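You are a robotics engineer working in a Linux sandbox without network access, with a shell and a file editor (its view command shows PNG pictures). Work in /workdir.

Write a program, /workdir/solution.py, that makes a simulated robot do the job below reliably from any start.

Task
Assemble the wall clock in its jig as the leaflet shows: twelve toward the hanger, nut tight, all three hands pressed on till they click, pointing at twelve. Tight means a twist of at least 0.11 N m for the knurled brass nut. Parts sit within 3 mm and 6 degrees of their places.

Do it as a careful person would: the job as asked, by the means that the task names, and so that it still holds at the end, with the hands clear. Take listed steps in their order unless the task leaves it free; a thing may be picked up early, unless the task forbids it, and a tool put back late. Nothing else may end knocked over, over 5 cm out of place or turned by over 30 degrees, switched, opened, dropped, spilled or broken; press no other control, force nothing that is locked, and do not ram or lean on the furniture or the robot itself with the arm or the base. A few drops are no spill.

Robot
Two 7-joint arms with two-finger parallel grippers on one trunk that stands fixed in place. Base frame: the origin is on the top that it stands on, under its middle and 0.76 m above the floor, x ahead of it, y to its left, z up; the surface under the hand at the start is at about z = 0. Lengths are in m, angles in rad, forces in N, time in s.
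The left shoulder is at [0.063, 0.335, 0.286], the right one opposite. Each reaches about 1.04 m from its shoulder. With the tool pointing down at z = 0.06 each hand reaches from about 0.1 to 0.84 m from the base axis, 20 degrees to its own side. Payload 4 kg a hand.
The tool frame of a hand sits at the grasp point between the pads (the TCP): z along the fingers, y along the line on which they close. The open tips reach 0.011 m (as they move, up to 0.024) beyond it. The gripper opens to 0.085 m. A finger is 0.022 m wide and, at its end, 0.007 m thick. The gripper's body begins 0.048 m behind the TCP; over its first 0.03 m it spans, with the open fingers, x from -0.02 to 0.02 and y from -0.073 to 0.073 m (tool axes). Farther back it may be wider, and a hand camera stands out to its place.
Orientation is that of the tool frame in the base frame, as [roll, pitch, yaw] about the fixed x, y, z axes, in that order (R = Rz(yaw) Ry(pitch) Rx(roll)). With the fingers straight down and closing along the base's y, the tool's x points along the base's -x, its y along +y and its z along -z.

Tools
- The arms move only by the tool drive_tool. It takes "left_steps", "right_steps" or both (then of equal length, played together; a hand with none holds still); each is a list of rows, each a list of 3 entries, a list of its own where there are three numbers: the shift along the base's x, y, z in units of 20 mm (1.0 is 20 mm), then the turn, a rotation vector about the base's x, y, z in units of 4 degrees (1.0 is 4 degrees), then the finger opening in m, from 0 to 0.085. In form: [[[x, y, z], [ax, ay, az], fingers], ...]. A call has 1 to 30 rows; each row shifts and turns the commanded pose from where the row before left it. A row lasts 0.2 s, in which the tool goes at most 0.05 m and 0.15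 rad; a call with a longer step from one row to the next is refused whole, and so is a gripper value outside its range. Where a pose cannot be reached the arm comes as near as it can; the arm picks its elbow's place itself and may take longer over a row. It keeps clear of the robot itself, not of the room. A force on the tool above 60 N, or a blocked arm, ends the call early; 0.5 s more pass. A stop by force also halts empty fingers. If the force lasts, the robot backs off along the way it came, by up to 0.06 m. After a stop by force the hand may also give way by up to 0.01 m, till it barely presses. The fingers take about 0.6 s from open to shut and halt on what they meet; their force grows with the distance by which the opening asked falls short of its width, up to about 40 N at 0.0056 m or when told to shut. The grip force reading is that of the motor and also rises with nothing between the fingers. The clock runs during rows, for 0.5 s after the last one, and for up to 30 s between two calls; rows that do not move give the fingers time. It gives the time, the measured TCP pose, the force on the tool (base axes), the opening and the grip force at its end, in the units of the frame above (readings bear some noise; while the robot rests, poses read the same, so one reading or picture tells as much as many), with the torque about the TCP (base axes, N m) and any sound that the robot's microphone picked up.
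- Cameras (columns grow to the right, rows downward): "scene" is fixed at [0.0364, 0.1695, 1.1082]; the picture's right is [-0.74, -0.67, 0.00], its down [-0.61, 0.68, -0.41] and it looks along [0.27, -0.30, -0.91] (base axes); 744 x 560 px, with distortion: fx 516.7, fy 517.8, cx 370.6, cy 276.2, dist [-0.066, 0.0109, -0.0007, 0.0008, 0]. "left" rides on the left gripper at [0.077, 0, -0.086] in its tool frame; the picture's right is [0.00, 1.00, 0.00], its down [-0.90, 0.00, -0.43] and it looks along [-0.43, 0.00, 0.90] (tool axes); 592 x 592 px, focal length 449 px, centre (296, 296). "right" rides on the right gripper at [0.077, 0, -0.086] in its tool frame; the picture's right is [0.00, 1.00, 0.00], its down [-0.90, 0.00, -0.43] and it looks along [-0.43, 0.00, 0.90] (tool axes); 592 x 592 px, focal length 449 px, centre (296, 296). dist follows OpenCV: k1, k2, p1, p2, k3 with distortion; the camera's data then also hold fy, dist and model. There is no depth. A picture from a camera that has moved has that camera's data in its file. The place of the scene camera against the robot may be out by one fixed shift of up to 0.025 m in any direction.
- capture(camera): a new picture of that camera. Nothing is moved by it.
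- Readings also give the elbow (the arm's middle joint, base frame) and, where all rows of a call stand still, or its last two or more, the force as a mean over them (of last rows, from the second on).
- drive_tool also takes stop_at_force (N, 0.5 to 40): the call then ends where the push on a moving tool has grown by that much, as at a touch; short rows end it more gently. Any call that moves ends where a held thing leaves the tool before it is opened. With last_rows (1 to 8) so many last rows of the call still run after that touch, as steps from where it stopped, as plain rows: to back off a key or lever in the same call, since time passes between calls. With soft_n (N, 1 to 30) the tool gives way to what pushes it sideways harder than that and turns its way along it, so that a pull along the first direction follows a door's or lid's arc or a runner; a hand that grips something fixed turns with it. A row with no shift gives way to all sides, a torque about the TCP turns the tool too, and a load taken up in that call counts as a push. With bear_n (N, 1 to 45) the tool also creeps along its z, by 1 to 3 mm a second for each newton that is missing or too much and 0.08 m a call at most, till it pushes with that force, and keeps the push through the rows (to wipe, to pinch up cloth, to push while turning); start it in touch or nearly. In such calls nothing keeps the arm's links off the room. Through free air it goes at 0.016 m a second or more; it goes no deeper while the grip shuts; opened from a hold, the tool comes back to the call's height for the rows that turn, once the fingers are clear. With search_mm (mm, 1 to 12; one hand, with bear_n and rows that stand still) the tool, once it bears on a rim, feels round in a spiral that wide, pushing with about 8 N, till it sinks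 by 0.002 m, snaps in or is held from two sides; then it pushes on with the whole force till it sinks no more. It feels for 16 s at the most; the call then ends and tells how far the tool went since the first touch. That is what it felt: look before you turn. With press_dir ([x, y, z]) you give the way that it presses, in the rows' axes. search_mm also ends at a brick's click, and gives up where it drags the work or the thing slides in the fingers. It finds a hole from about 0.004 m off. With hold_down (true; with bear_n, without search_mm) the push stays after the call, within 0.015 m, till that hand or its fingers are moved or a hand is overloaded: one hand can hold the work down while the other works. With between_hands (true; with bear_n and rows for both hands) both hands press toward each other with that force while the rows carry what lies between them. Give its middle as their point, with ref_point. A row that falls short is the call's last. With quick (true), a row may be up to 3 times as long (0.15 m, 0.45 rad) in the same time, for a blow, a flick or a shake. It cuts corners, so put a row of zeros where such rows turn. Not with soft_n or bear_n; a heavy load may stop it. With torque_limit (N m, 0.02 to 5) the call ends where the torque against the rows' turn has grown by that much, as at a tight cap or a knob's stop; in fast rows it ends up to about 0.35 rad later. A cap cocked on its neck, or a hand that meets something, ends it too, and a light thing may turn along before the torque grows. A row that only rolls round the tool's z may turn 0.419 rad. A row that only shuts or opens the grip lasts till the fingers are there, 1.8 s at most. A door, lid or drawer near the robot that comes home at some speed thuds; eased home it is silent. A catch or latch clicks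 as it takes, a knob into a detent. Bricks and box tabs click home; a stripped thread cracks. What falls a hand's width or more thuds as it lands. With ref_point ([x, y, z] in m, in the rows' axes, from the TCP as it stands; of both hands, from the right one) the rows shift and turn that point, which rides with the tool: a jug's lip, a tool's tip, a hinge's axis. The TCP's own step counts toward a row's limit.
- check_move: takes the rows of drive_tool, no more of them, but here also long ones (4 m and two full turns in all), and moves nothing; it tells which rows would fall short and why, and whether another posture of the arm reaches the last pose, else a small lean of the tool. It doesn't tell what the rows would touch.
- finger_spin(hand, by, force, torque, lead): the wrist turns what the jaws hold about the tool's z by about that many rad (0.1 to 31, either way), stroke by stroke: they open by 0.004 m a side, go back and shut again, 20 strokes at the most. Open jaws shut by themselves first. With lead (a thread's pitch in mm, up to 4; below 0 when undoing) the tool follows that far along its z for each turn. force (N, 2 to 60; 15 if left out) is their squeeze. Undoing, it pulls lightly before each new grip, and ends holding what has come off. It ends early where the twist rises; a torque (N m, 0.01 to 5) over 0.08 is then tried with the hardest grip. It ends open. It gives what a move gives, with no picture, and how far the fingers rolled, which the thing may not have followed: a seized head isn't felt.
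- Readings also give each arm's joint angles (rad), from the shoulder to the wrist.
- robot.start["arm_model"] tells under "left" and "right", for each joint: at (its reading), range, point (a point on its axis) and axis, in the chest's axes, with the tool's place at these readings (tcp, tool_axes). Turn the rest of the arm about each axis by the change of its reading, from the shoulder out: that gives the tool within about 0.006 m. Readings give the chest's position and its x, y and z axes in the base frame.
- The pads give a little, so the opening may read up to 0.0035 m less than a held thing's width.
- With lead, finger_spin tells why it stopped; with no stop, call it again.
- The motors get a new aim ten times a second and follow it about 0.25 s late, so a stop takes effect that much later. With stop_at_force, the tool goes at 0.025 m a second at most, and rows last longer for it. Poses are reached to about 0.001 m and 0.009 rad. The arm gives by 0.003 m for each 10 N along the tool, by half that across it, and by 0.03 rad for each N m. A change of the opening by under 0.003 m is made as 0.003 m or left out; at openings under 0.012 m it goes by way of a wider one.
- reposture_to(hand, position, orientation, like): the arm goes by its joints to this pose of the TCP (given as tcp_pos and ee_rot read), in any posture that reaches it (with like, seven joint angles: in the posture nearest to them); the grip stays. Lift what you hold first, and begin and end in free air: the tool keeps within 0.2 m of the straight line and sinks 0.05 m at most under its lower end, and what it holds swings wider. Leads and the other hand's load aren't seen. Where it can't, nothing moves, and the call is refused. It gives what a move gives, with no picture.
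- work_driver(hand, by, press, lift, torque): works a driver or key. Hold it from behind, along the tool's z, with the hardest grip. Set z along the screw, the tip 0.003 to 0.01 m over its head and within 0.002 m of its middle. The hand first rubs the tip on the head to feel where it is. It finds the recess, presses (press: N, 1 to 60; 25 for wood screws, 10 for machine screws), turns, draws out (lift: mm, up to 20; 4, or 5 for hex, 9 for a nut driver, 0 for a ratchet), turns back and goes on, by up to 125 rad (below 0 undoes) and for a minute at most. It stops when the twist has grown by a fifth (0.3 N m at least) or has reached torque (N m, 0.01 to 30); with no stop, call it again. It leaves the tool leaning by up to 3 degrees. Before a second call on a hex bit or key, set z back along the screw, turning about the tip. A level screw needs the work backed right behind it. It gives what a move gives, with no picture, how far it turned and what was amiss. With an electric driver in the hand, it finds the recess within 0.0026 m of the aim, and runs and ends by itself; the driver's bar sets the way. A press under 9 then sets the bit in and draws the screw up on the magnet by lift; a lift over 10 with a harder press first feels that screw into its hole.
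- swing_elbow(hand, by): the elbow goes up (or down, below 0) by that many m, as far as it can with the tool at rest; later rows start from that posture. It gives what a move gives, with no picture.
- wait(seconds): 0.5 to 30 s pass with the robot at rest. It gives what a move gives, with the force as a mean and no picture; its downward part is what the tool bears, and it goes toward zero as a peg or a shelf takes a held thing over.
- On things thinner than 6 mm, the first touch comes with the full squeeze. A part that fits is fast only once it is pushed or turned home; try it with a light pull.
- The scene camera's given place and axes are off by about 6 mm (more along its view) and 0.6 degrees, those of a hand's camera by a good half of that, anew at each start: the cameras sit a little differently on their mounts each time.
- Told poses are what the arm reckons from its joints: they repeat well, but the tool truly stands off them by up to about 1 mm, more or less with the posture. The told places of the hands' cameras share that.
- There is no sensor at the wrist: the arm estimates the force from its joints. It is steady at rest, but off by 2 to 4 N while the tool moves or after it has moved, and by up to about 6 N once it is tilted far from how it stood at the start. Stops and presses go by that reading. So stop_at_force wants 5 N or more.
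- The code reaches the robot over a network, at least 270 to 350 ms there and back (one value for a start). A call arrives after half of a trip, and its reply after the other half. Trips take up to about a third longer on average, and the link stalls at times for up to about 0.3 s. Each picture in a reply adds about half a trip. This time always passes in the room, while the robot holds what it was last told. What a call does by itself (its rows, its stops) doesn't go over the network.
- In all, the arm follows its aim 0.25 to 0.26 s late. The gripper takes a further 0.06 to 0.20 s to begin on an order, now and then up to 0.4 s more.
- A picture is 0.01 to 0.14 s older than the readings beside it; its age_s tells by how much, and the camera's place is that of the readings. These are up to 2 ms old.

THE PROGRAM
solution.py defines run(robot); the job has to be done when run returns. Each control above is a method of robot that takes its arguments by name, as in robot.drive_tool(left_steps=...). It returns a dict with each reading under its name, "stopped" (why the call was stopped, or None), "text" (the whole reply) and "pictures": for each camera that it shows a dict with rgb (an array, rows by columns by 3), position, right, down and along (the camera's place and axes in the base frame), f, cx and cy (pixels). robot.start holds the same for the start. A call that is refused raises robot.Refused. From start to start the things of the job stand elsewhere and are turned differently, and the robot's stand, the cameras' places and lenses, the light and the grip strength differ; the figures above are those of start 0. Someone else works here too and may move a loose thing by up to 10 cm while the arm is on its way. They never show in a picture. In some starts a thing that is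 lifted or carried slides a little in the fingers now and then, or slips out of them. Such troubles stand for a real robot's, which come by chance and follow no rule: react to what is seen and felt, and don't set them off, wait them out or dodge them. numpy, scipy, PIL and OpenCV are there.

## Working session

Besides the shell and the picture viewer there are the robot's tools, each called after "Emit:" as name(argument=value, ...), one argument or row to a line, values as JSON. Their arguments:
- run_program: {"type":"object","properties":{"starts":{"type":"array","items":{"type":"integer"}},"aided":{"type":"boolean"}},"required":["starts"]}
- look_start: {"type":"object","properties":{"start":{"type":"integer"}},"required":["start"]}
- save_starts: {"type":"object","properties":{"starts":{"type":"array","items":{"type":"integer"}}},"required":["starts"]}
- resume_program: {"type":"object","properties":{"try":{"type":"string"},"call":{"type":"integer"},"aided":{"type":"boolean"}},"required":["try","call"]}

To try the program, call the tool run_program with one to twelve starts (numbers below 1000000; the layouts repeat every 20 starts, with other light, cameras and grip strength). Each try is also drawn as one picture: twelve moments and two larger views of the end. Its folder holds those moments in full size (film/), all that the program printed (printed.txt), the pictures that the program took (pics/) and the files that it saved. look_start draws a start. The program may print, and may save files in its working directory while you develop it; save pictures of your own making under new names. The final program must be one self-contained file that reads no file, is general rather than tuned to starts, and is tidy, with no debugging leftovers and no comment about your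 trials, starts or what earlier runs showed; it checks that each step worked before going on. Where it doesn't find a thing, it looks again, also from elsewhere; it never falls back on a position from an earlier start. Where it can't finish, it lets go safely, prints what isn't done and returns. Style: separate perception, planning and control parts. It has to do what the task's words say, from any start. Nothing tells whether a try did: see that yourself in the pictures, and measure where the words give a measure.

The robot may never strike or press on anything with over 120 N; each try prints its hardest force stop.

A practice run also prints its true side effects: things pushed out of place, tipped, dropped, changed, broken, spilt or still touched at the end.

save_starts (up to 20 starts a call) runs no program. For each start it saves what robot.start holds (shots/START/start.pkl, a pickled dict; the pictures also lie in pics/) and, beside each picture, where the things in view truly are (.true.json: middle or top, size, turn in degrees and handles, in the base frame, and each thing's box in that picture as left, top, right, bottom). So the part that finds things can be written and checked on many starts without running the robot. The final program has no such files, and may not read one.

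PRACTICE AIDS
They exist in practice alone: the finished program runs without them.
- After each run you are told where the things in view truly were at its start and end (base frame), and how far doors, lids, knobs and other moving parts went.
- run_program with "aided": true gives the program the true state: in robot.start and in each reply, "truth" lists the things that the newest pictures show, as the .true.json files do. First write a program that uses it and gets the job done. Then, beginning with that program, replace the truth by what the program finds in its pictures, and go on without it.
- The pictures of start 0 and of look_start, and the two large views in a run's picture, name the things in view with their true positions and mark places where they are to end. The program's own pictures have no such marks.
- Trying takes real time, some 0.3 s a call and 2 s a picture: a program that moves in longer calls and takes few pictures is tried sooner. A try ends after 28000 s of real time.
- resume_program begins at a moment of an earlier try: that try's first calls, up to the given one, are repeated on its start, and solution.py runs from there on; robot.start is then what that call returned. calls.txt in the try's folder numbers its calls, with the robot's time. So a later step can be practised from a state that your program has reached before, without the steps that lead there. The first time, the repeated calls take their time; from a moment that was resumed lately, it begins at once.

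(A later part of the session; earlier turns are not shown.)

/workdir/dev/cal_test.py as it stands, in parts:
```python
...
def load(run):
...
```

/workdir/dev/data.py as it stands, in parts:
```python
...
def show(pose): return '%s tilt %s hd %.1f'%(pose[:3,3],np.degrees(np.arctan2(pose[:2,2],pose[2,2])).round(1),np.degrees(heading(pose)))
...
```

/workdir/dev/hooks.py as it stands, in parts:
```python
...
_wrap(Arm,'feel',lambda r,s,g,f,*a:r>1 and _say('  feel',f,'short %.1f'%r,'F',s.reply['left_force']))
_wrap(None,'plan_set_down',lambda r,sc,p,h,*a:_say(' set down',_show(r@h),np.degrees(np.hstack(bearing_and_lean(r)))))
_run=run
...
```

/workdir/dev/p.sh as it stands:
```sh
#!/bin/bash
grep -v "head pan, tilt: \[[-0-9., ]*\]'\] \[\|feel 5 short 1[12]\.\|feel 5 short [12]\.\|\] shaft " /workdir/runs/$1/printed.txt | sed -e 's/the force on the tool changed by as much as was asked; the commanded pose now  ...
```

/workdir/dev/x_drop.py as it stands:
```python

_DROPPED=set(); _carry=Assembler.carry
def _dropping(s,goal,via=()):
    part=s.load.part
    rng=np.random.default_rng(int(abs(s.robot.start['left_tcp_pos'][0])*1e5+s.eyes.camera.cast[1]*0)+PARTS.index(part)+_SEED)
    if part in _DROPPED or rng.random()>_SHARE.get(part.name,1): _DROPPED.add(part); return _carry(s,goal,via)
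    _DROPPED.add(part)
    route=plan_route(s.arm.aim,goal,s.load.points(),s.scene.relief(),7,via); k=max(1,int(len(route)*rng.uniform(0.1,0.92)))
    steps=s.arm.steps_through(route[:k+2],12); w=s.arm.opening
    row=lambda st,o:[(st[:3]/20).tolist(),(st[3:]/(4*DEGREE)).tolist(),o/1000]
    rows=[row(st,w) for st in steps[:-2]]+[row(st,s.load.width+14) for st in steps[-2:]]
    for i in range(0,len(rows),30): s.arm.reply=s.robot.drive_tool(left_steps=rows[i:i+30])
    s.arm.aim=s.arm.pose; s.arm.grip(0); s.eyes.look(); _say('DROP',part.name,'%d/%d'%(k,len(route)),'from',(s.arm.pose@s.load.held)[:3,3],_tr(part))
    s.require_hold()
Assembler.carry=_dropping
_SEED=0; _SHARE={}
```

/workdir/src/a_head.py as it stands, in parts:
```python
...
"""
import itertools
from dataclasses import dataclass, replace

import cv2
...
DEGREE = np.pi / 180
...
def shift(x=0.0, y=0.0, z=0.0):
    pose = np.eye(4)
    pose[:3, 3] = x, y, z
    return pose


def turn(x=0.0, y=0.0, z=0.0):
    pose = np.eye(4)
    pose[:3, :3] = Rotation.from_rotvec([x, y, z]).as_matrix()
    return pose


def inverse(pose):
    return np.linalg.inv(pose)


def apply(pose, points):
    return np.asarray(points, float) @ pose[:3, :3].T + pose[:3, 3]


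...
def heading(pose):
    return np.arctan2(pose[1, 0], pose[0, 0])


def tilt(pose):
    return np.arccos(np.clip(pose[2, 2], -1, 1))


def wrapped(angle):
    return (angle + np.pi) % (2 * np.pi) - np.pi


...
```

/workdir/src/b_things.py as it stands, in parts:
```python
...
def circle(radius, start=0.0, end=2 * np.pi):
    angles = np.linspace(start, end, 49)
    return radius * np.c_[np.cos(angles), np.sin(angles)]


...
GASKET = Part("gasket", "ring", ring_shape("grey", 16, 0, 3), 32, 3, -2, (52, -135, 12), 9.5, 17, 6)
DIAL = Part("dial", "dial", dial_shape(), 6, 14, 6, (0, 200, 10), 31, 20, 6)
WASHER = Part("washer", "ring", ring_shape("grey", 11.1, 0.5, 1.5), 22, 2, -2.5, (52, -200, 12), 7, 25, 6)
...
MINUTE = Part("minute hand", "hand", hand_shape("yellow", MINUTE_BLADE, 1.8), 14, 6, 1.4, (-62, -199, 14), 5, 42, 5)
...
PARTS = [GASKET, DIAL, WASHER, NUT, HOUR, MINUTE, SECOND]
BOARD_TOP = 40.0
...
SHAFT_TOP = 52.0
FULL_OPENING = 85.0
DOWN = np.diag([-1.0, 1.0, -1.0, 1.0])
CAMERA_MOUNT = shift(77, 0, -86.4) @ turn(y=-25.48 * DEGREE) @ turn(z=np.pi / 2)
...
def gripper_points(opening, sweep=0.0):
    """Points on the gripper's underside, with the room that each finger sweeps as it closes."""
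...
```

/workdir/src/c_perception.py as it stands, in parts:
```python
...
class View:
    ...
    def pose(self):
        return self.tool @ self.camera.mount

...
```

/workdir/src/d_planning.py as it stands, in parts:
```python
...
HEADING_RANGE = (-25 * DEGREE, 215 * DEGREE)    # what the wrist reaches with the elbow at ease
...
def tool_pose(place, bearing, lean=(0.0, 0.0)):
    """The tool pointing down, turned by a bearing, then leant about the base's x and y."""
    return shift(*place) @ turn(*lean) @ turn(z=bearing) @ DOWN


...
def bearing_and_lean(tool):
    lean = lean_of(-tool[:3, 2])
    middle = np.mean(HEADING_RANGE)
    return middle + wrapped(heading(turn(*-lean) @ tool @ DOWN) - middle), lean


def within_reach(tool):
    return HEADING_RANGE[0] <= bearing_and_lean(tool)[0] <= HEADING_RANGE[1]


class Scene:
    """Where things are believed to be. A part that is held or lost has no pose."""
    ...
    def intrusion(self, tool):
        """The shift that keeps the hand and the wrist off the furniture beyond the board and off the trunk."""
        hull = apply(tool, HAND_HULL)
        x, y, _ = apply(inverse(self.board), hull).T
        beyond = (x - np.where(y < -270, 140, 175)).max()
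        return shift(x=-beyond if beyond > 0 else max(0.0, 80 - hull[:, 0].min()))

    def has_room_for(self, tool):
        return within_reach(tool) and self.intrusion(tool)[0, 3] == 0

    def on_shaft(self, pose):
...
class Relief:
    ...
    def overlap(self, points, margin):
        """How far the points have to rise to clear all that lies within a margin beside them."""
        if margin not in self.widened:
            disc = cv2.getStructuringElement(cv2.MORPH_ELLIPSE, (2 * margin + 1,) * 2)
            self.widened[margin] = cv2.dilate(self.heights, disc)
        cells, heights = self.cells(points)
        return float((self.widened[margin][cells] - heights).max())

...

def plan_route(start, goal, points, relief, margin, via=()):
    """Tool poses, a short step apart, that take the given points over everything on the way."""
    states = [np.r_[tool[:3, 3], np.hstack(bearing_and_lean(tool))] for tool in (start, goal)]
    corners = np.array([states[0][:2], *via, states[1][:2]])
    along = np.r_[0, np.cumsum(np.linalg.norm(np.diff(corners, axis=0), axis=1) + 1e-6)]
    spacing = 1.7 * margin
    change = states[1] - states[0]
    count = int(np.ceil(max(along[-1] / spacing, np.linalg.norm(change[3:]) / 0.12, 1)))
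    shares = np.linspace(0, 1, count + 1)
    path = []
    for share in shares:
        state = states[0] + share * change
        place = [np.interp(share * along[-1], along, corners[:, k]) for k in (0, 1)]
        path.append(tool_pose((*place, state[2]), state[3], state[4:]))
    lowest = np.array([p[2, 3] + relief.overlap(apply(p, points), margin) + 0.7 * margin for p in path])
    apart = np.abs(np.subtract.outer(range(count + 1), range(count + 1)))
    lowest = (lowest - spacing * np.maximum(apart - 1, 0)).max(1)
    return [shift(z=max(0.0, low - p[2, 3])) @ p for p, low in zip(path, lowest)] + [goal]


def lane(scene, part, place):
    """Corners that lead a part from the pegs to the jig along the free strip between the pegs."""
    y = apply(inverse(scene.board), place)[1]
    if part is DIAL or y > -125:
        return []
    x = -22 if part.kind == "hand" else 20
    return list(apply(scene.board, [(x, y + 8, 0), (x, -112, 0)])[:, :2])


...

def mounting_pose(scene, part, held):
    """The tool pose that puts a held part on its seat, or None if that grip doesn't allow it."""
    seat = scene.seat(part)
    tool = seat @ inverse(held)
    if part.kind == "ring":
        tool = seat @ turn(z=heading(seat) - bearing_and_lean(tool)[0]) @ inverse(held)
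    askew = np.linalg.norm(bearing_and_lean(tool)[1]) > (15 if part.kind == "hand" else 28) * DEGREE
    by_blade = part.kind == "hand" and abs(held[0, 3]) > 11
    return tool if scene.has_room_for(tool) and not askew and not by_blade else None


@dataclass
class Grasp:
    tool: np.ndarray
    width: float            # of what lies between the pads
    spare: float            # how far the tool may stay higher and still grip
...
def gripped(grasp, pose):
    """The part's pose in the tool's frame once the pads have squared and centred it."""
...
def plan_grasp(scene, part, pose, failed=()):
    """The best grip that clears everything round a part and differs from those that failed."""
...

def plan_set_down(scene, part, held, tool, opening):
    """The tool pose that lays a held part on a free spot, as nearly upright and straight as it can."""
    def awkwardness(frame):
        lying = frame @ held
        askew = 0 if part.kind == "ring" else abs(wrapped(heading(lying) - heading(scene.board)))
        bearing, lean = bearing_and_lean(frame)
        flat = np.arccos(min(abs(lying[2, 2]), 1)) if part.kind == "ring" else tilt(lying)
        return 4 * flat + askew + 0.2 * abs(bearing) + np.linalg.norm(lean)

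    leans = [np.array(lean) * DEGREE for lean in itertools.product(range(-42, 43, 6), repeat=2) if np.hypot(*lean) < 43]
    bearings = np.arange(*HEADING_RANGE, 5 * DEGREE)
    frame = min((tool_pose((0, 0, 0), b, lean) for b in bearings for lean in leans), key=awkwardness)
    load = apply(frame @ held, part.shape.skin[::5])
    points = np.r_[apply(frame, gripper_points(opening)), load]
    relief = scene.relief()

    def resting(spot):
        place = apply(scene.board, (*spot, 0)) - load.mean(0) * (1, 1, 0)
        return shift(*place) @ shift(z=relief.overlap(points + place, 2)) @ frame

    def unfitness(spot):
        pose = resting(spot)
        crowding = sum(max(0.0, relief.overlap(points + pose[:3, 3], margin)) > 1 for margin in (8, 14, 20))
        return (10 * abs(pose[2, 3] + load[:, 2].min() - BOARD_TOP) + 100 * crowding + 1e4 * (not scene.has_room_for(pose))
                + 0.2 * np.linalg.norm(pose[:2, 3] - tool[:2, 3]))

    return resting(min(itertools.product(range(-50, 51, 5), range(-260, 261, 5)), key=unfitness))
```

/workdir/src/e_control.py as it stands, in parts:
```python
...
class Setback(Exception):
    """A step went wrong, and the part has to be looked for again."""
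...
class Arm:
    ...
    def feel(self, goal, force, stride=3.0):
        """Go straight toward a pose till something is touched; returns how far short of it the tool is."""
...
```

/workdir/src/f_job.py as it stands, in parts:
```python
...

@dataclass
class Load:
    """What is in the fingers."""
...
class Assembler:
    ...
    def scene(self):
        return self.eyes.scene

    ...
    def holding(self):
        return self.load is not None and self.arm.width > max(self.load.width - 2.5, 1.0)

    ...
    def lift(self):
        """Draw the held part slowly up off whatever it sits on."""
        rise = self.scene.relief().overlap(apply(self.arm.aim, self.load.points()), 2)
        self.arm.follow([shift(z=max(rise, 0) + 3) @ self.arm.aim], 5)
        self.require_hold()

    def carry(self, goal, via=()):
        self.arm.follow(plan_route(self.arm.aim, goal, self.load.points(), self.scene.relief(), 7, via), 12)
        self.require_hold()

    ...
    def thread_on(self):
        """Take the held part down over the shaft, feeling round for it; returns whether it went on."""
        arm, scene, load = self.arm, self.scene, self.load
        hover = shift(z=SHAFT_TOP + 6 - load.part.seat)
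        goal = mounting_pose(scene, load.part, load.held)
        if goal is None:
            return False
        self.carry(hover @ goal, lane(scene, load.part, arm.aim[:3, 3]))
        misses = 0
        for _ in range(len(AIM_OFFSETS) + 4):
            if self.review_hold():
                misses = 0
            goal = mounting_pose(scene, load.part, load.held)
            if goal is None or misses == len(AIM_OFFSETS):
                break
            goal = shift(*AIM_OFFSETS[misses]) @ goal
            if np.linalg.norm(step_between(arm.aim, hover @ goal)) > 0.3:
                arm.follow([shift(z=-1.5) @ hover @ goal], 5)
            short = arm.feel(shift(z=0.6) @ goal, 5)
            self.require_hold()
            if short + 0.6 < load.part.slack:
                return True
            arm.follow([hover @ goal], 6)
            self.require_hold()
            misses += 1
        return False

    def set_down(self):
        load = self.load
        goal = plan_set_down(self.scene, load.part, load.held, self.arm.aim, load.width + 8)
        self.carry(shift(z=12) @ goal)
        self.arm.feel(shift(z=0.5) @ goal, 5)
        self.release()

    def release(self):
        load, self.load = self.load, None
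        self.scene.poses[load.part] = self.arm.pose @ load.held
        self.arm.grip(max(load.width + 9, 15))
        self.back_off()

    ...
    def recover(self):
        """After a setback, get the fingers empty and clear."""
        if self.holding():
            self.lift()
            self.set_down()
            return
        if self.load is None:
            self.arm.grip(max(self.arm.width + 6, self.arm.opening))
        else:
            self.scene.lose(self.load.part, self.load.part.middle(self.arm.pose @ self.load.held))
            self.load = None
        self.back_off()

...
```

```bash
cd /workdir; dev/p.sh 021_start103 1 40 190; echo ------; dev/p.sh 021_start102 1 25 190
```

```text
[51 c26 p8] home
[66 c34 p12] survey mov [254.5 81.1 40. ] t[0. 0.] h0.1 board h0.02 datum -0.16 mount [-2.8 2.2 -2.1] off [-0.5 0.9 -0. ] cast [2.6 8.5]
[78 c43 p15] held gasket [-0.4 -0.3 -0.1] [ 2.6 -0.7 -0.1] TRUE [307. -56.] z61 h0 t3
[84 c46 p16] DROP gasket 14/16 from [254.3 81.3 97.6] TRUE [258. 58.] z57 h-1 t0
gasket: it left the fingers; trying again
[105 c55 p20] inspect gasket [241.4 108. 38.5] t[ 2. 86.] h90.0 0.10 TRUE [258. 58.] z57 h-1 t0
[122 c61 p23] inspect gasket [257.6 59.4 57.9] t[0. 6.] h0.1 0.39 TRUE [258. 58.] z57 h-1 t0
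[122 c61 p23] grasp gasket (([257.6, 59.6, 79.4]), ([90., 0., -0.]), 'cost 1.1 open 46 spare 1.4', ([0. , 0. , 1.5]), )
[129 c63 p24] confirm gasket 4 [257.6 59.4 58.1] t[0. 7.] h0.2 0.41 TRUE [258. 58.] z57 h-1 t0
[138 c69 p25] !! drive_tool the held thing left the tool [] [0.2582, 0.0596, 0.12] 0.0255 
gasket: the held thing left the tool; trying again
[160 c78 p29] inspect gasket [253.8 60.2 57.4] t[1. 4.] h-134.7 0.38 TRUE [255. 59.] z57 h-6 t0
[160 c78 p29] grasp gasket (([253.8, 60.3, 79.4]), ([80., 0., -0.]), 'cost 1.2 open 46 spare 1.0', ([0. , 0. , 1.5]), )
[169 c80 p30] confirm gasket 4 [253.8 60.2 58.1] t[1. 7.] h-134.9 0.41 TRUE [255. 59.] z57 h-6 t0
[180 c87 p32] held gasket [ 0.6 -0. 0.3] [-0.7 -4.3 0.1] TRUE [256. 80.] z96 h-86 t6
[193 c93 p32] home
[202 c97 p34] confirm gasket 2 [255.2 81. 57.1] t[-0. 0.] h145.7 0.46 TRUE [256. 80.] z57 h-88 t0
[216 c106 p37] held dial [-0.3 -1. 0.1] [ 0.4 -0.2 0.5] TRUE [255. 280.] z61 h35 t0
[221 c109 p38] DROP dial 5/21 from [253.7 220.2 73.4] TRUE [256. 233.] z36 h28 t9
dial: it left the fingers; trying again
[241 c118 p42] inspect dial [254.9 235.2 51.6] t[ 0. -9.] h26.9 0.72 TRUE [256. 233.] z36 h28 t9
[249 c120 p43] confirm dial 4 [255. 235.2 52.2] t[ 0. -9.] h27.0 0.71 TRUE [256. 233.] z36 h28 t9
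[256 c125 p44] held dial [ 0.2 -0.9 -0.8] [0. 0.6 0.2] TRUE [256. 232.] z39 h27 t9
[278 c134 p47] confirm dial 2 [254.9 81.6 60.4] t[0. 0.] h0.2 0.73 TRUE [256. 80.] z60 h0 t0
[296 c146 p51] DROP washer 6/22 from [275. -64.9 73.8] TRUE [275. -81.] z40 h-1 t0
washer: it left the fingers; trying again
[317 c155 p55] inspect washer [274.4 -80. 39.9] t[-0. 3.] h-0.4 0.74 TRUE [275. -81.] z40 h-1 t0
[317 c155 p55] grasp washer (([274.3, -79.9, 64.8]), ([ 0., 0., -20.]), 'cost 3.9 open 36 spare 2.0', ([0., 0., 1.]), )
[322 c157 p56] confirm washer 4 [274.4 -79.9 41.1] t[2. 1.] h-0.8 0.71 TRUE [275. -81.] z40 h-1 t0
[328 c162 p57] set down [299. 216. 40.6] t[-1. -1.] h-0.7 [ 0. 0. -24.]
[342 c163 p57] !! drive_tool None [': row 29 (row 29: joint 4 at its end ; short by 0.013 m and 0.0 rad)'] [0.2936, 0.1537, 0.1064] 0.0219 
[342 c164 p57] !! drive_tool None [': row 1 (row 1: joint 4 at its end ; short by 0.006 m and 0.0 rad)'] [0.2944, 0.1552, 0.105] 0.0219 
washer: the arm fell short; trying again
[344 c165 p57] set down [299. 216. 40.6] t[-1. -1.] h-0.7 [ 0. 0. -24.]
[347 c166 p57] !! drive_tool None [': row 1 (row 1: joint 4 at its end ; short by 0.007 m and 0.0 rad)'] [0.2951, 0.1578, 0.1073] 0.0219 
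washer: the arm fell short; trying again
[349 c167 p57] set down [299. 216. 40.6] t[-1. -1.] h-0.7 [ 0. 0. -24.]
[352 c168 p57] !! drive_tool None [': row 2 (row 2: joint 4 at its end ; short by 0.008 m and 0.017 rad)'] [0.2959, 0.1619, 0.109] 0.0219 
washer: the arm fell short; trying again
[353 c169 p57] set down [299. 216. 40.6] t[-1. -1.] h-0.7 [ 0. 0. -24.]
------
[49 c26 p8] home
[65 c34 p12] survey mov [254.5 130.8 40. ] t[0. 0.] h0.1 board h0.08 datum 0.53 mount [ 0.5 -0.7 4.5] off [-0.8 1.1 -0.4] cast [1.9 7.8]
[83 c46 p16] DROP gasket 10/16 from [261.1 97.2 97.5] TRUE [263. 91.] z40 h0 t41
gasket: it left the fingers; trying again
[104 c55 p20] inspect gasket [262.1 92.6 52.6] t[ 0. -42.] h-90.3 0.43 TRUE [263. 91.] z40 h0 t41
[104 c55 p20] grasp gasket (([262.1, 81.9, 72.3]), ([50., 30., 0.]), 'cost 5.8 open 40 spare 0.2', ([0. , 0. , 1.5]), )
[112 c57 p21] confirm gasket 4 [262.1 92.7 50.4] t[ 1. -41.] h-89.9 0.42 TRUE [263. 91.] z40 h0 t41
gasket: the fingers met something; trying again
[122 c63 p22] confirm gasket 1 [262.1 92.6 51.2] t[ 1. -42.] h-89.8 0.43 TRUE [263. 91.] z40 h0 t41
[122 c63 p22] grasp gasket (([262.3, 81.2, 73.3]), ([ 35.7, 42.1, -16.3]), 'cost 7.6 open 46 spare 2.0', ([0. , 0. , 1.5]), )
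[126 c65 p23] confirm gasket 2 [262.1 92.7 50.7] t[ 1. -41.] h-89.7 0.43 TRUE [263. 91.] z40 h0 t41
gasket: the fingers missed it; trying again
[138 c72 p24] confirm gasket 1 [263.5 92.7 49.2] t[ 0. -41.] h-90.3 0.43 TRUE [264. 91.] z40 h2 t41
[138 c72 p24] grasp gasket (([263.6, 81.4, 73.2]), ([ 35.7, 42.1, -16.5]), 'cost 8.4 open 46 spare 0.1', ([0. , 0. , 1.5]), )
[142 c74 p25] confirm gasket 2 [263.1 92.8 50.7] t[ 1. -41.] h-90.1 0.43 TRUE [264. 91.] z40 h2 t41
gasket: the fingers missed it; trying again
[154 c81 p26] confirm gasket 1 [263.7 92.6 49. ] t[ 0. -41.] h-90.8 0.43 TRUE [264. 91.] z40 h1 t42
[154 c81 p26] grasp gasket (([263.7, 81.3, 72.8]), ([133.6, 44.8, 14.3]), 'cost 8.8 open 46 spare 0.3', ([0. , 0. , 1.5]), )
[161 c83 p27] confirm gasket 2 [263.4 92.8 51.2] t[ 0. -41.] h-90.7 0.39 TRUE [264. 91.] z40 h1 t42
gasket: the fingers missed it; trying again
[175 c91 p28] confirm gasket 1 [261.6 92.7 49.5] t[ 0. -40.] h-90.7 0.43 TRUE [262. 91.] z40 h3 t41
[175 c91 p28] grasp gasket (([261.8, 81.3, 73.3]), ([ 35.7, 42.1, -16.5]), 'cost 8.2 open 46 spare 0.4', ([0. , 0. , 1.5]), )
[179 c93 p29] confirm gasket 2 [261.4 92.7 50.7] t[ 1. -41.] h-90.4 0.43 TRUE [262. 91.] z40 h3 t41
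[186 c98 p30] held gasket [ 4.4 -4.2 5.3] [-6.1 0.9 4.1] TRUE [263. 90.] z40 h3 t40
[194 c101 p31] !! drive_tool None [': row 9 (row 9: joint 4 at its end ; short by 0.004 m and 0.0 rad)'] [0.2631, 0.1359, 0.1055] 0.0284 
```

```bash
cd /workdir; ls -ld --time-style=full-iso runs/01[6-9]* runs/02* | awk '{print $6,$7,$9}'; cat dev/x_common.py; cat dev/replay.py; python - <<'E'
import pickle,numpy as np
s,log=pickle.load(open('runs/021_start100/log.pkl','rb'))
m=s['arm_model']['left']
np.set_printoptions(precision=3,suppress=True)
for k in m: print(k,np.array(m[k]))
print(s['chest position'])
E
```

```text
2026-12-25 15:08:00.479039786 runs/016_start113
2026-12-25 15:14:02.023023550 runs/017_start113
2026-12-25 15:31:24.402976738 runs/018_start113
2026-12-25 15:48:49.606929799 runs/019_start100
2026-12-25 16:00:17.954898886 runs/019_start102
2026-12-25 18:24:16.302510947 runs/019_start103
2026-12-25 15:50:39.334924871 runs/019_start104
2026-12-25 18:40:43.114466631 runs/020_start113
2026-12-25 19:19:29.490362156 runs/021_start100
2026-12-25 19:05:43.634399244 runs/021_start102
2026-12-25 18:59:58.718414734 runs/021_start103

class Lab(Assembler):
    """Experiments from the truth, with no survey."""
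    def setup(s,home=True):
        if home: stow_right_arm(s.robot); s.arm.go_home()
        s.eyes.look(); t=_TRUTH['clock work board']; s.eyes.scene=Scene(shift(t['centre'][0]*1000,t['centre'][1]*1000-1.7,40))
        s.scene.poses={p:s.scene.board@shift(*p.peg) for p in PARTS}
    def true(s,part):
        s.eyes.look(); t=_TRUTH[_TN[part.name]]; a=np.radians(t['yaw']+90); c=np.array(t['centre'][:2])*1000-_HUB.get(part.name,0)*np.array([np.cos(a),np.sin(a)])
        return shift(c[0],c[1]-1.7,t['foot_top_z'][0]*1000)@turn(z=a)
    def st(s): return 'p%s w%.1f f%.0f F%s'%(s.arm.pose[:3,3],s.arm.width,s.arm.reply['left_finger_force'],s.arm.reply['left_force'])
from data import *
class End(Exception): pass
class Fake:
    class Refused(Exception): pass
    def __init__(s,run,upto=None):
        s.start,s.log=pickle.load(open(glob.glob('/workdir/runs/%s/log.pkl'%run)[0],'rb')); s.i=0; s.upto=upto or len(s.log); s.truth={}
    def __getattr__(s,n):
        def f(**kw):
            if s.i>=s.upto or s.log[s.i][0]!=n: raise End('%d %s'%(s.i,n))
            r=dict(s.log[s.i][2]); s.i+=1
            r['pictures']={k:dict(v,rgb=cv2.imdecode(v['rgb'],1)) for k,v in r['pictures'].items()}
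            for t in r.get('truth') or []: s.truth[t['name']]=t
            return r
        return f
def replay(run,upto=None,check=False):
    """Re-run the current sources on a recorded try. Returns assembler, views."""
    R=Fake(run,upto); A=S.Assembler(R); V=[]
    old=A.arm.photograph
    def ph(c):
        v=old(c); v.name='p%d c%d'%(len(V)+1,R.i); v.truth=dict(R.truth); V.append(v); return v
    A.arm.photograph=ph
    try: A.assemble()
    except (End,S.Trouble,S.Setback) as e: print('replay ended:',repr(e))
    return A,V
def views(run):
    """Calibrated views of a recorded try, whatever the sources now do after the survey."""
    R=Fake(run); A=S.Assembler(R)
    A.arm.ease=lambda: (A.arm.go_home() if any(x[0]=='reposture_to' for x in R.log[R.i:R.i+2]) else None)
    try: S.stow_right_arm(R); A.arm.go_home(); A.eyes.survey()
    except Exception as e: print('survey',repr(e))
    V=[None]; w=85
    for i,(n,kw,r) in enumerate(R.log):
        w=r.get('left_width',w/1000)*1000
        if n=='capture':
            p=r['pictures']['left']; told=shift(*1000*np.array(p['position'])); told[:3,:3]=Rotation.from_matrix(np.c_[p['right'],p['down'],p['along']]).as_matrix()
            V.append((p,shift(z=A.arm.datum)@told@inverse(CAMERA_MOUNT),w,r.get('truth')))
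    def get(k):
        p,T,w,t=V[k]; v=View(dict(p,rgb=cv2.imdecode(p['rgb'],1)),T,w,A.eyes.camera); v.name='p%d'%k; v.truth={x['name']:x for x in t or []}; return v
    return A,get
at [ 0.201  0.351 -0.449  1.388  0.151  1.436  2.495]
range [[-3.054  3.054]
 [-2.199  2.199]
 [-3.054  3.054]
 [ 0.035  2.531]
 [-3.054  3.054]
 [-2.042  2.042]
 [-3.054  3.054]]
point [[ 0.06   0.33  -0.128]
 [ 0.061  0.335  0.   ]
 [ 0.133  0.327  0.198]
 [ 0.2    0.307  0.396]
 [ 0.362  0.178  0.369]
 [ 0.445  0.115  0.355]
 [ 0.445  0.115  0.187]]
axis [[ 0.     0.    -1.   ]
 [ 0.2    0.98   0.   ]
 [ 0.337 -0.069  0.939]
 [ 0.579  0.801 -0.149]
 [ 0.791 -0.597 -0.134]
 [ 0.602  0.798  0.   ]
 [ 0.     0.    -1.   ]]
slides [False False False False False False False]
tcp [0.445 0.115 0.045]
tool_axes [[-1. -0. -0.]
 [-0.  1.  0.]
 [ 0.  0. -1.]]
[-0.0001, 0.0, 0.2858]
```

```bash
cd /workdir; cp -r src dev/src_021; python - <<'E'
import re
def sub(f,a,b):
    s=open(f).read(); assert s.count(a)==1,(f,a,s.count(a)); open(f,'w').write(s.replace(a,b))
B,P,J='src/b_things.py','src/d_planning.py','src/f_job.py'
sub(B,'''DOWN = np.diag(''','''SHOULDER = np.array([63.0, 335.0, 286.0])
WRIST = np.array([0.0, 0.0, -310.0])    # in the tool's frame
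FOLDED_REACH = 255.0                    # the elbow doesn't bring the wrist nearer to the shoulder
DOWN = np.diag(''')
sub(P,'''        return within_reach(tool) and self.intrusion(tool)[0, 3] == 0
''','''        return within_reach(tool) and self.intrusion(tool)[0, 3] == 0
''')
sub(P,'''    return HEADING_RANGE[0] <= bearing_and_lean(tool)[0] <= HEADING_RANGE[1]
''','''    return (HEADING_RANGE[0] <= bearing_and_lean(tool)[0] <= HEADING_RANGE[1]
            and np.linalg.norm(apply(tool, WRIST) - SHOULDER) > FOLDED_REACH)
''')
s=open(P).read()
a=s.index('def plan_route'); b=s.index('def lane')
s=s[:a]+'''def plan_route(start, goal, points, relief, margin, via=(), low=False):
    """Tool poses, a short step apart, that take the given points over everything on the way.

    A low route stays just over what is under it, so that nothing carried can fall far.
    """
    states = [np.r_[tool[:3, 3], np.hstack(bearing_and_lean(tool))] for tool in (start, goal)]
    corners = np.array([states[0][:2], *via, states[1][:2]])
    along = np.r_[0, np.cumsum(np.linalg.norm(np.diff(corners, axis=0), axis=1) + 1e-6)]
    spacing = 1.7 * margin
    change = states[1] - states[0]
    count = int(np.ceil(max(along[-1] / spacing, np.linalg.norm(change[3:]) / 0.12, 1)))
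    path = []
    for share in np.linspace(0, 1, count + 1):
        state = states[0] + share * change
        place = [np.interp(share * along[-1], along, corners[:, k]) for k in (0, 1)]
        path.append(tool_pose((*place, state[2]), state[3], state[4:]))
    straight = np.array([pose[2, 3] for pose in path])
    heights = straight + [relief.overlap(apply(pose, points), margin) + min(margin, 11) for pose in path]
    heights = np.maximum(heights, np.r_[straight[0], straight[1:-1] * (not low), straight[-1]])
    apart = np.abs(np.subtract.outer(range(count + 1), range(count + 1)))
    heights = (heights - spacing * np.maximum(apart - 1, 0)).max(1)
    return [shift(z=z - pose[2, 3]) @ pose for pose, z in zip(path, heights)] + [goal]


'''+s[b:]
a=s.index('def mounting_pose'); b=s.index('@dataclass\nclass Grasp')
s=s[:a]+'''def mounting_pose(scene, part, held):
    """The tool pose that puts a held part on its seat, or None if that grip doesn't allow it."""
    seat = scene.seat(part)
    tool = seat @ inverse(held)
    bearing, lean = bearing_and_lean(tool)
    askew = np.linalg.norm(lean) > (15 if part.kind == "hand" else 28) * DEGREE
    if askew or part.kind == "hand" and abs(held[0, 3]) > 11:
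        return None
    tools = [tool]
    if part.kind == "ring":
        tools = [seat @ turn(z=way * DEGREE - bearing) @ inverse(held) for way in range(0, 181, 30)]
    return next((tool for tool in tools if scene.has_room_for(tool)), None)


'''+s[b:]
a=s.index('def plan_set_down')
s=s[:a]+'''def plan_set_down(scene, part, held, tool, opening):
    """The tool pose that lays a held part on a free spot, so that it settles upright and straight."""
    def awkwardness(frame):
        lying = frame @ held
        askew = 0 if part.kind == "ring" else abs(wrapped(heading(lying) - heading(scene.board)))
        slope = min(tilt(lying), np.pi - tilt(lying)) if part.kind == "ring" else tilt(lying)
        bearing, lean = bearing_and_lean(frame)
        roomy = scene.has_room_for(shift(*apply(scene.board, (0, -100, 30))) @ frame)
        return 4 * max(slope - 35 * DEGREE, 0) + askew + 0.2 * abs(bearing) + np.linalg.norm(lean) + 100 * (not roomy)

    leans = np.r_[[(0, 0)], circle(21 * DEGREE)[:-1:4], circle(42 * DEGREE)[:-1:4]]
    bearings = np.arange(-20, 211, 10) * DEGREE
    frame = min((tool_pose((0, 0, 0), b, lean) for b in bearings for lean in leans), key=awkwardness)
    load = apply(frame @ held, part.shape.skin[::5])
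    points = np.r_[apply(frame, gripper_points(opening)), load]
    relief = scene.relief()

    def resting(spot):
        place = apply(scene.board, (*spot, 0)) - load.mean(0) * (1, 1, 0)
        return shift(*place) @ shift(z=relief.overlap(points + place, 2)) @ frame

    def unfitness(pose):
        crowding = sum(relief.overlap(points + pose[:3, 3], margin) > 1 for margin in (8, 14, 20))
        fall = abs(pose[2, 3] + load[:, 2].min() - BOARD_TOP)
        return 10 * fall + 100 * crowding + 0.2 * np.linalg.norm(pose[:2, 3] - tool[:2, 3])

    poses = map(resting, itertools.product(range(-50, 51, 5), range(-260, 261, 10)))
    return min(filter(scene.has_room_for, poses), key=unfitness, default=None)
'''
open(P,'w').write(s)
sub(J,'self.scene.relief(), 7, via), 12)','self.scene.relief(), 7, via, low=True), 12)')
sub(J,'''        self.carry(shift(z=12) @ goal)
''','''        if goal is None:
            raise Setback("there is no room to put it down")
        self.carry(shift(z=12) @ goal)
''')
sub(J,'''        if self.holding():
            self.lift()
            self.set_down()
            return
        if self.load is None:
''','''        if self.holding():
            with suppress(Setback):
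                self.lift()
                self.set_down()
        if self.holding():
            self.arm.feel(shift(z=-self.arm.aim[2, 3]) @ self.arm.aim, 5)
            self.release()
        if self.load is None:
''')
sub(J,'''            if self.holding():
                self.recover()
''','''            if self.done != PARTS:
                self.recover()
''')
sub('src/a_head.py','import itertools\n','import itertools\nfrom contextlib import suppress\n')
E
sed -i 's/self.scene.relief(),7,via)/self.scene.relief(),7,via,True)/; s/s.scene.relief(),7,via)/s.scene.relief(),7,via,True)/' dev/x_drop.py
sed -i "s/_wrap(None,'plan_set_down',lambda r,sc,p,h,\*a:_say/_wrap(None,'plan_set_down',lambda r,sc,p,h,*a:r is not None and _say/" dev/hooks.py
cat dev/data.py | head -30; dev/mk.sh
```

```text
import sys,pickle,glob,numpy as np,cv2,types
sys.path.insert(0,'/workdir/dev')
def build(parts=None):
    return ''.join(open(f).read() for f in sorted(glob.glob('/workdir/src/*.py')))
S=types.ModuleType('S'); sys.modules['S']=S; exec(compile(build(),'sol','exec'),S.__dict__)
globals().update({k:v for k,v in S.__dict__.items() if not k.startswith('__')})
np.set_printoptions(precision=2,suppress=True,linewidth=250)
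import cal_test
np.set_printoptions(precision=1,suppress=True,linewidth=250)
TN={'gasket':'rubber gasket','dial':'berry clock dial','washer':'steel washer','nut':'knurled brass nut','hour hand':'hour hand','minute hand':'minute hand','second hand':'second hand'}
HUB={'hour hand':17.5,'minute hand':28,'second hand':28.5}
def truth_pose(truth,part):
    t=truth.get(TN[part.name])
    if t is None: return None
    a=np.radians(t['yaw']+90); c=np.array(t['centre'][:2])*1000-HUB.get(part.name,0)*np.array([np.cos(a),np.sin(a)])
    return shift(*c,t['foot_top_z'][0]*1000)@turn(z=a)
class Old:
    def __init__(s,run):
        s.L,b=cal_test.load('/workdir/runs/'+run); x=cal_test.calib(s.L,'camb',verbose=False); x[:3]*=1000
        s.cam=Camera(); s.cam.mount=CAMERA_MOUNT@shift(*x[:3])@turn(*x[3:]); s.c={}; s.x=x
        s.B=np.array(s.L[0]['truth']['clock movement']['centre'][:2])*1000-[13,0]
    def rec(s,n): return s.L[n] if isinstance(n,int) else next(d for d in s.L if d['name'][3:]==n)
    def __getitem__(s,n):
        d=s.rec(n)
        if d['name'] not in s.c:
            C=d['camb'].copy(); C[:3,3]*=1000
            v=View(dict(d['pic'],rgb=cv2.imread(d['file'])[:,:,::-1]),C@inverse(CAMERA_MOUNT),d['w']*1000,s.cam); v.truth=d['truth']; v.name=d['name']; s.c[d['name']]=v
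        return s.c[d['name']]
def show(pose): return '%s tilt %s hd %.1f'%(pose[:3,3],np.degrees(np.arctan2(pose[:2,2],pose[2,2])).round(1),np.degrees(heading(pose)))
def draw(v,shape,pose,size=300,half=None,gamma=0.6):
1675 solution.py
```

```bash
cd /workdir/dev; cat > t11.py <<'E'
from data import *
import time
for B in [(255,130),(305,30)]:
  for part in (GASKET,DIAL,WASHER,MINUTE):
    sc=Scene(shift(*B,40)); sc.poses={p:sc.board@shift(*p.peg) for p in PARTS}; sc.poses[DIAL]=sc.poses[DIAL]@turn(z=35*DEGREE)
    for p in PARTS[:PARTS.index(part)]: sc.poses[p]=sc.seat(p)
    g=plan_grasp(sc,part,sc.poses[part]); L=Load(part,gripped(g,sc.poses.pop(part)),g.width)
    st=shift(z=sc.relief().overlap(apply(g.tool,L.points()),2)+3)@g.tool
    goal=shift(z=SHAFT_TOP+6-part.seat)@mounting_pose(sc,part,L.held)
    r=plan_route(st,goal,L.points(),sc.relief(),7,lane(sc,part,st[:3,3]),True)
    if B[0]==255: print(part.name,[tuple(int(v) for v in apply(inverse(sc.board),(p@L.held)[:3,3])) for p in r])
    for name,h in [('',L.held),('side',turn(x=np.pi/2)@L.held),('pitch',turn(y=0.5)@L.held)]:
        t=time.time(); d=plan_set_down(sc,part,h,goal,L.width+8); print('   ',name,d is not None and (show(inverse(sc.board)@d@h),np.degrees(np.hstack(bearing_and_lean(d)))),'%.1fs'%(time.time()-t))
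E
python t11.py
```

```text
gasket [(52, -135, 26), (40, -132, 26), (29, -129, 26), (20, -125, 26), (20, -113, 14), (18, -102, 9), (16, -90, 9), (14, -79, 21), (12, -68, 33), (10, -56, 45), (8, -45, 57), (6, -34, 61), (4, -22, 61), (2, -11, 61), (0, 0, 61), (0, 0, 58)]
     ('[  10.  -100.     1.1] tilt [0. 0.] hd 0.0', array([ 0.,  0., -0.])) 0.9s
    side ('[  10.  -121.1   21.3] tilt [ 0. 48.] hd 0.0', array([ 0., 42., -0.])) 0.8s
    pitch ('[  -0.7 -100.     7.4] tilt [28.6  0. ] hd 0.0', array([ 0.,  0., -0.])) 0.6s
dial [(0, 199, 26), (0, 190, 26), (0, 180, 26), (0, 170, 26), (0, 159, 26), (0, 149, 26), (0, 139, 26), (-1, 129, 26), (-1, 118, 26), (-1, 108, 35), (0, 97, 47), (0, 87, 59), (0, 76, 59), (0, 65, 59), (0, 55, 59), (0, 44, 59), (0, 33, 59), (0, 22, 59), (0, 11, 59), (0, 0, 59), (0, 0, 58)]
     ('[-45. 100.  17.] tilt [0. 0.] hd -0.0', array([ 0.,  0., -0.])) 4.0s
    side ('[-0.  25.9 55.1] tilt [ 0. 48.] hd -0.0', array([ 0., 42., -0.])) 4.3s
    pitch ('[ 17.4 100.   35.5] tilt [28.6  0. ] hd -0.0', array([ 0.,  0., -0.])) 3.9s
washer [(52, -200, 28), (41, -197, 28), (30, -194, 28), (20, -190, 21), (20, -179, 9), (20, -168, 9), (20, -156, 9), (20, -145, 9), (20, -134, 17), (20, -122, 29), (19, -111, 41), (17, -100, 43), (15, -89, 43), (13, -78, 43), (11, -66, 43), (9, -55, 43), (7, -44, 55), (5, -33, 61), (3, -22, 61), (1, -11, 61), (0, 0, 61), (0, 0, 58)]
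     ('[ 50. 130.   2.] tilt [0. 0.] hd 0.0', array([ 0.,  0., -0.])) 1.1s
    side ('[ 50.  129.4  18.6] tilt [ 0. 48.] hd 0.0', array([ 0., 42., -0.])) 1.2s
    pitch ('[ 39.6 130.    5.1] tilt [28.6  0. ] hd 0.0', array([ 0.,  0., -0.])) 1.1s
minute hand [(-62, -199, 26), (-50, -196, 26), (-39, -194, 26), (-27, -192, 25), (-22, -185, 25), (-22, -173, 25), (-22, -161, 25), (-22, -149, 25), (-22, -138, 25), (-22, -126, 25), (-22, -114, 33), (-20, -103, 39), (-18, -91, 41), (-15, -80, 41), (-13, -68, 41), (-11, -57, 41), (-9, -45, 43), (-6, -34, 55), (-4, -22, 59), (-2, -11, 59), (0, 0, 59), (0, 0, 58)]
     ('[   2.5 -170.     0. ] tilt [0. 0.] hd 0.0', array([ 0.,  0., -0.])) 1.1s
    side ('[-32.5 126.7  13.6] tilt [ 0. 48.] hd 0.0', array([ 0., 42., -0.])) 1.2s
    pitch ('[ 13.1 120.   25.3] tilt [28.6  0. ] hd 0.0', array([ 0.,  0., -0.])) 1.1s
     ('[  10.  -100.     1.1] tilt [0. 0.] hd 0.0', array([ 0.,  0., -0.])) 1.3s
    side ('[  10.  -121.1   21.3] tilt [ 0. 48.] hd 0.0', array([ 0., 42., -0.])) 1.3s
    pitch ('[  -0.7 -100.     7.4] tilt [28.6  0. ] hd 0.0', array([ 0.,  0., -0.])) 1.3s
     ('[-45. 100.  17.] tilt [0. 0.] hd -0.0', array([ 0.,  0., -0.])) 4.3s
    side ('[-0.  25.9 55.1] tilt [ 0. 48.] hd -0.0', array([ 0., 42., -0.])) 4.2s
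    pitch ('[ 17.4 100.   35.5] tilt [28.6  0. ] hd -0.0', array([ 0.,  0., -0.])) 3.5s
     ('[ 50. 130.   2.] tilt [0. 0.] hd 0.0', array([ 0.,  0., -0.])) 1.2s
    side ('[ 50.  129.4  18.6] tilt [ 0. 48.] hd 0.0', array([ 0., 42., -0.])) 1.2s
    pitch ('[ 39.6 130.    5.1] tilt [28.6  0. ] hd 0.0', array([ 0.,  0., -0.])) 1.1s
     ('[-72.5 110.    0. ] tilt [0. 0.] hd 0.0', array([ 0.,  0., -0.])) 1.0s
    side ('[-32.5 126.7  13.6] tilt [ 0. 48.] hd 0.0', array([ 0., 42., -0.])) 1.1s
    pitch ('[-36.9 120.   25.3] tilt [28.6  0. ] hd 0.0', array([ 0.,  0., -0.])) 1.2s
```

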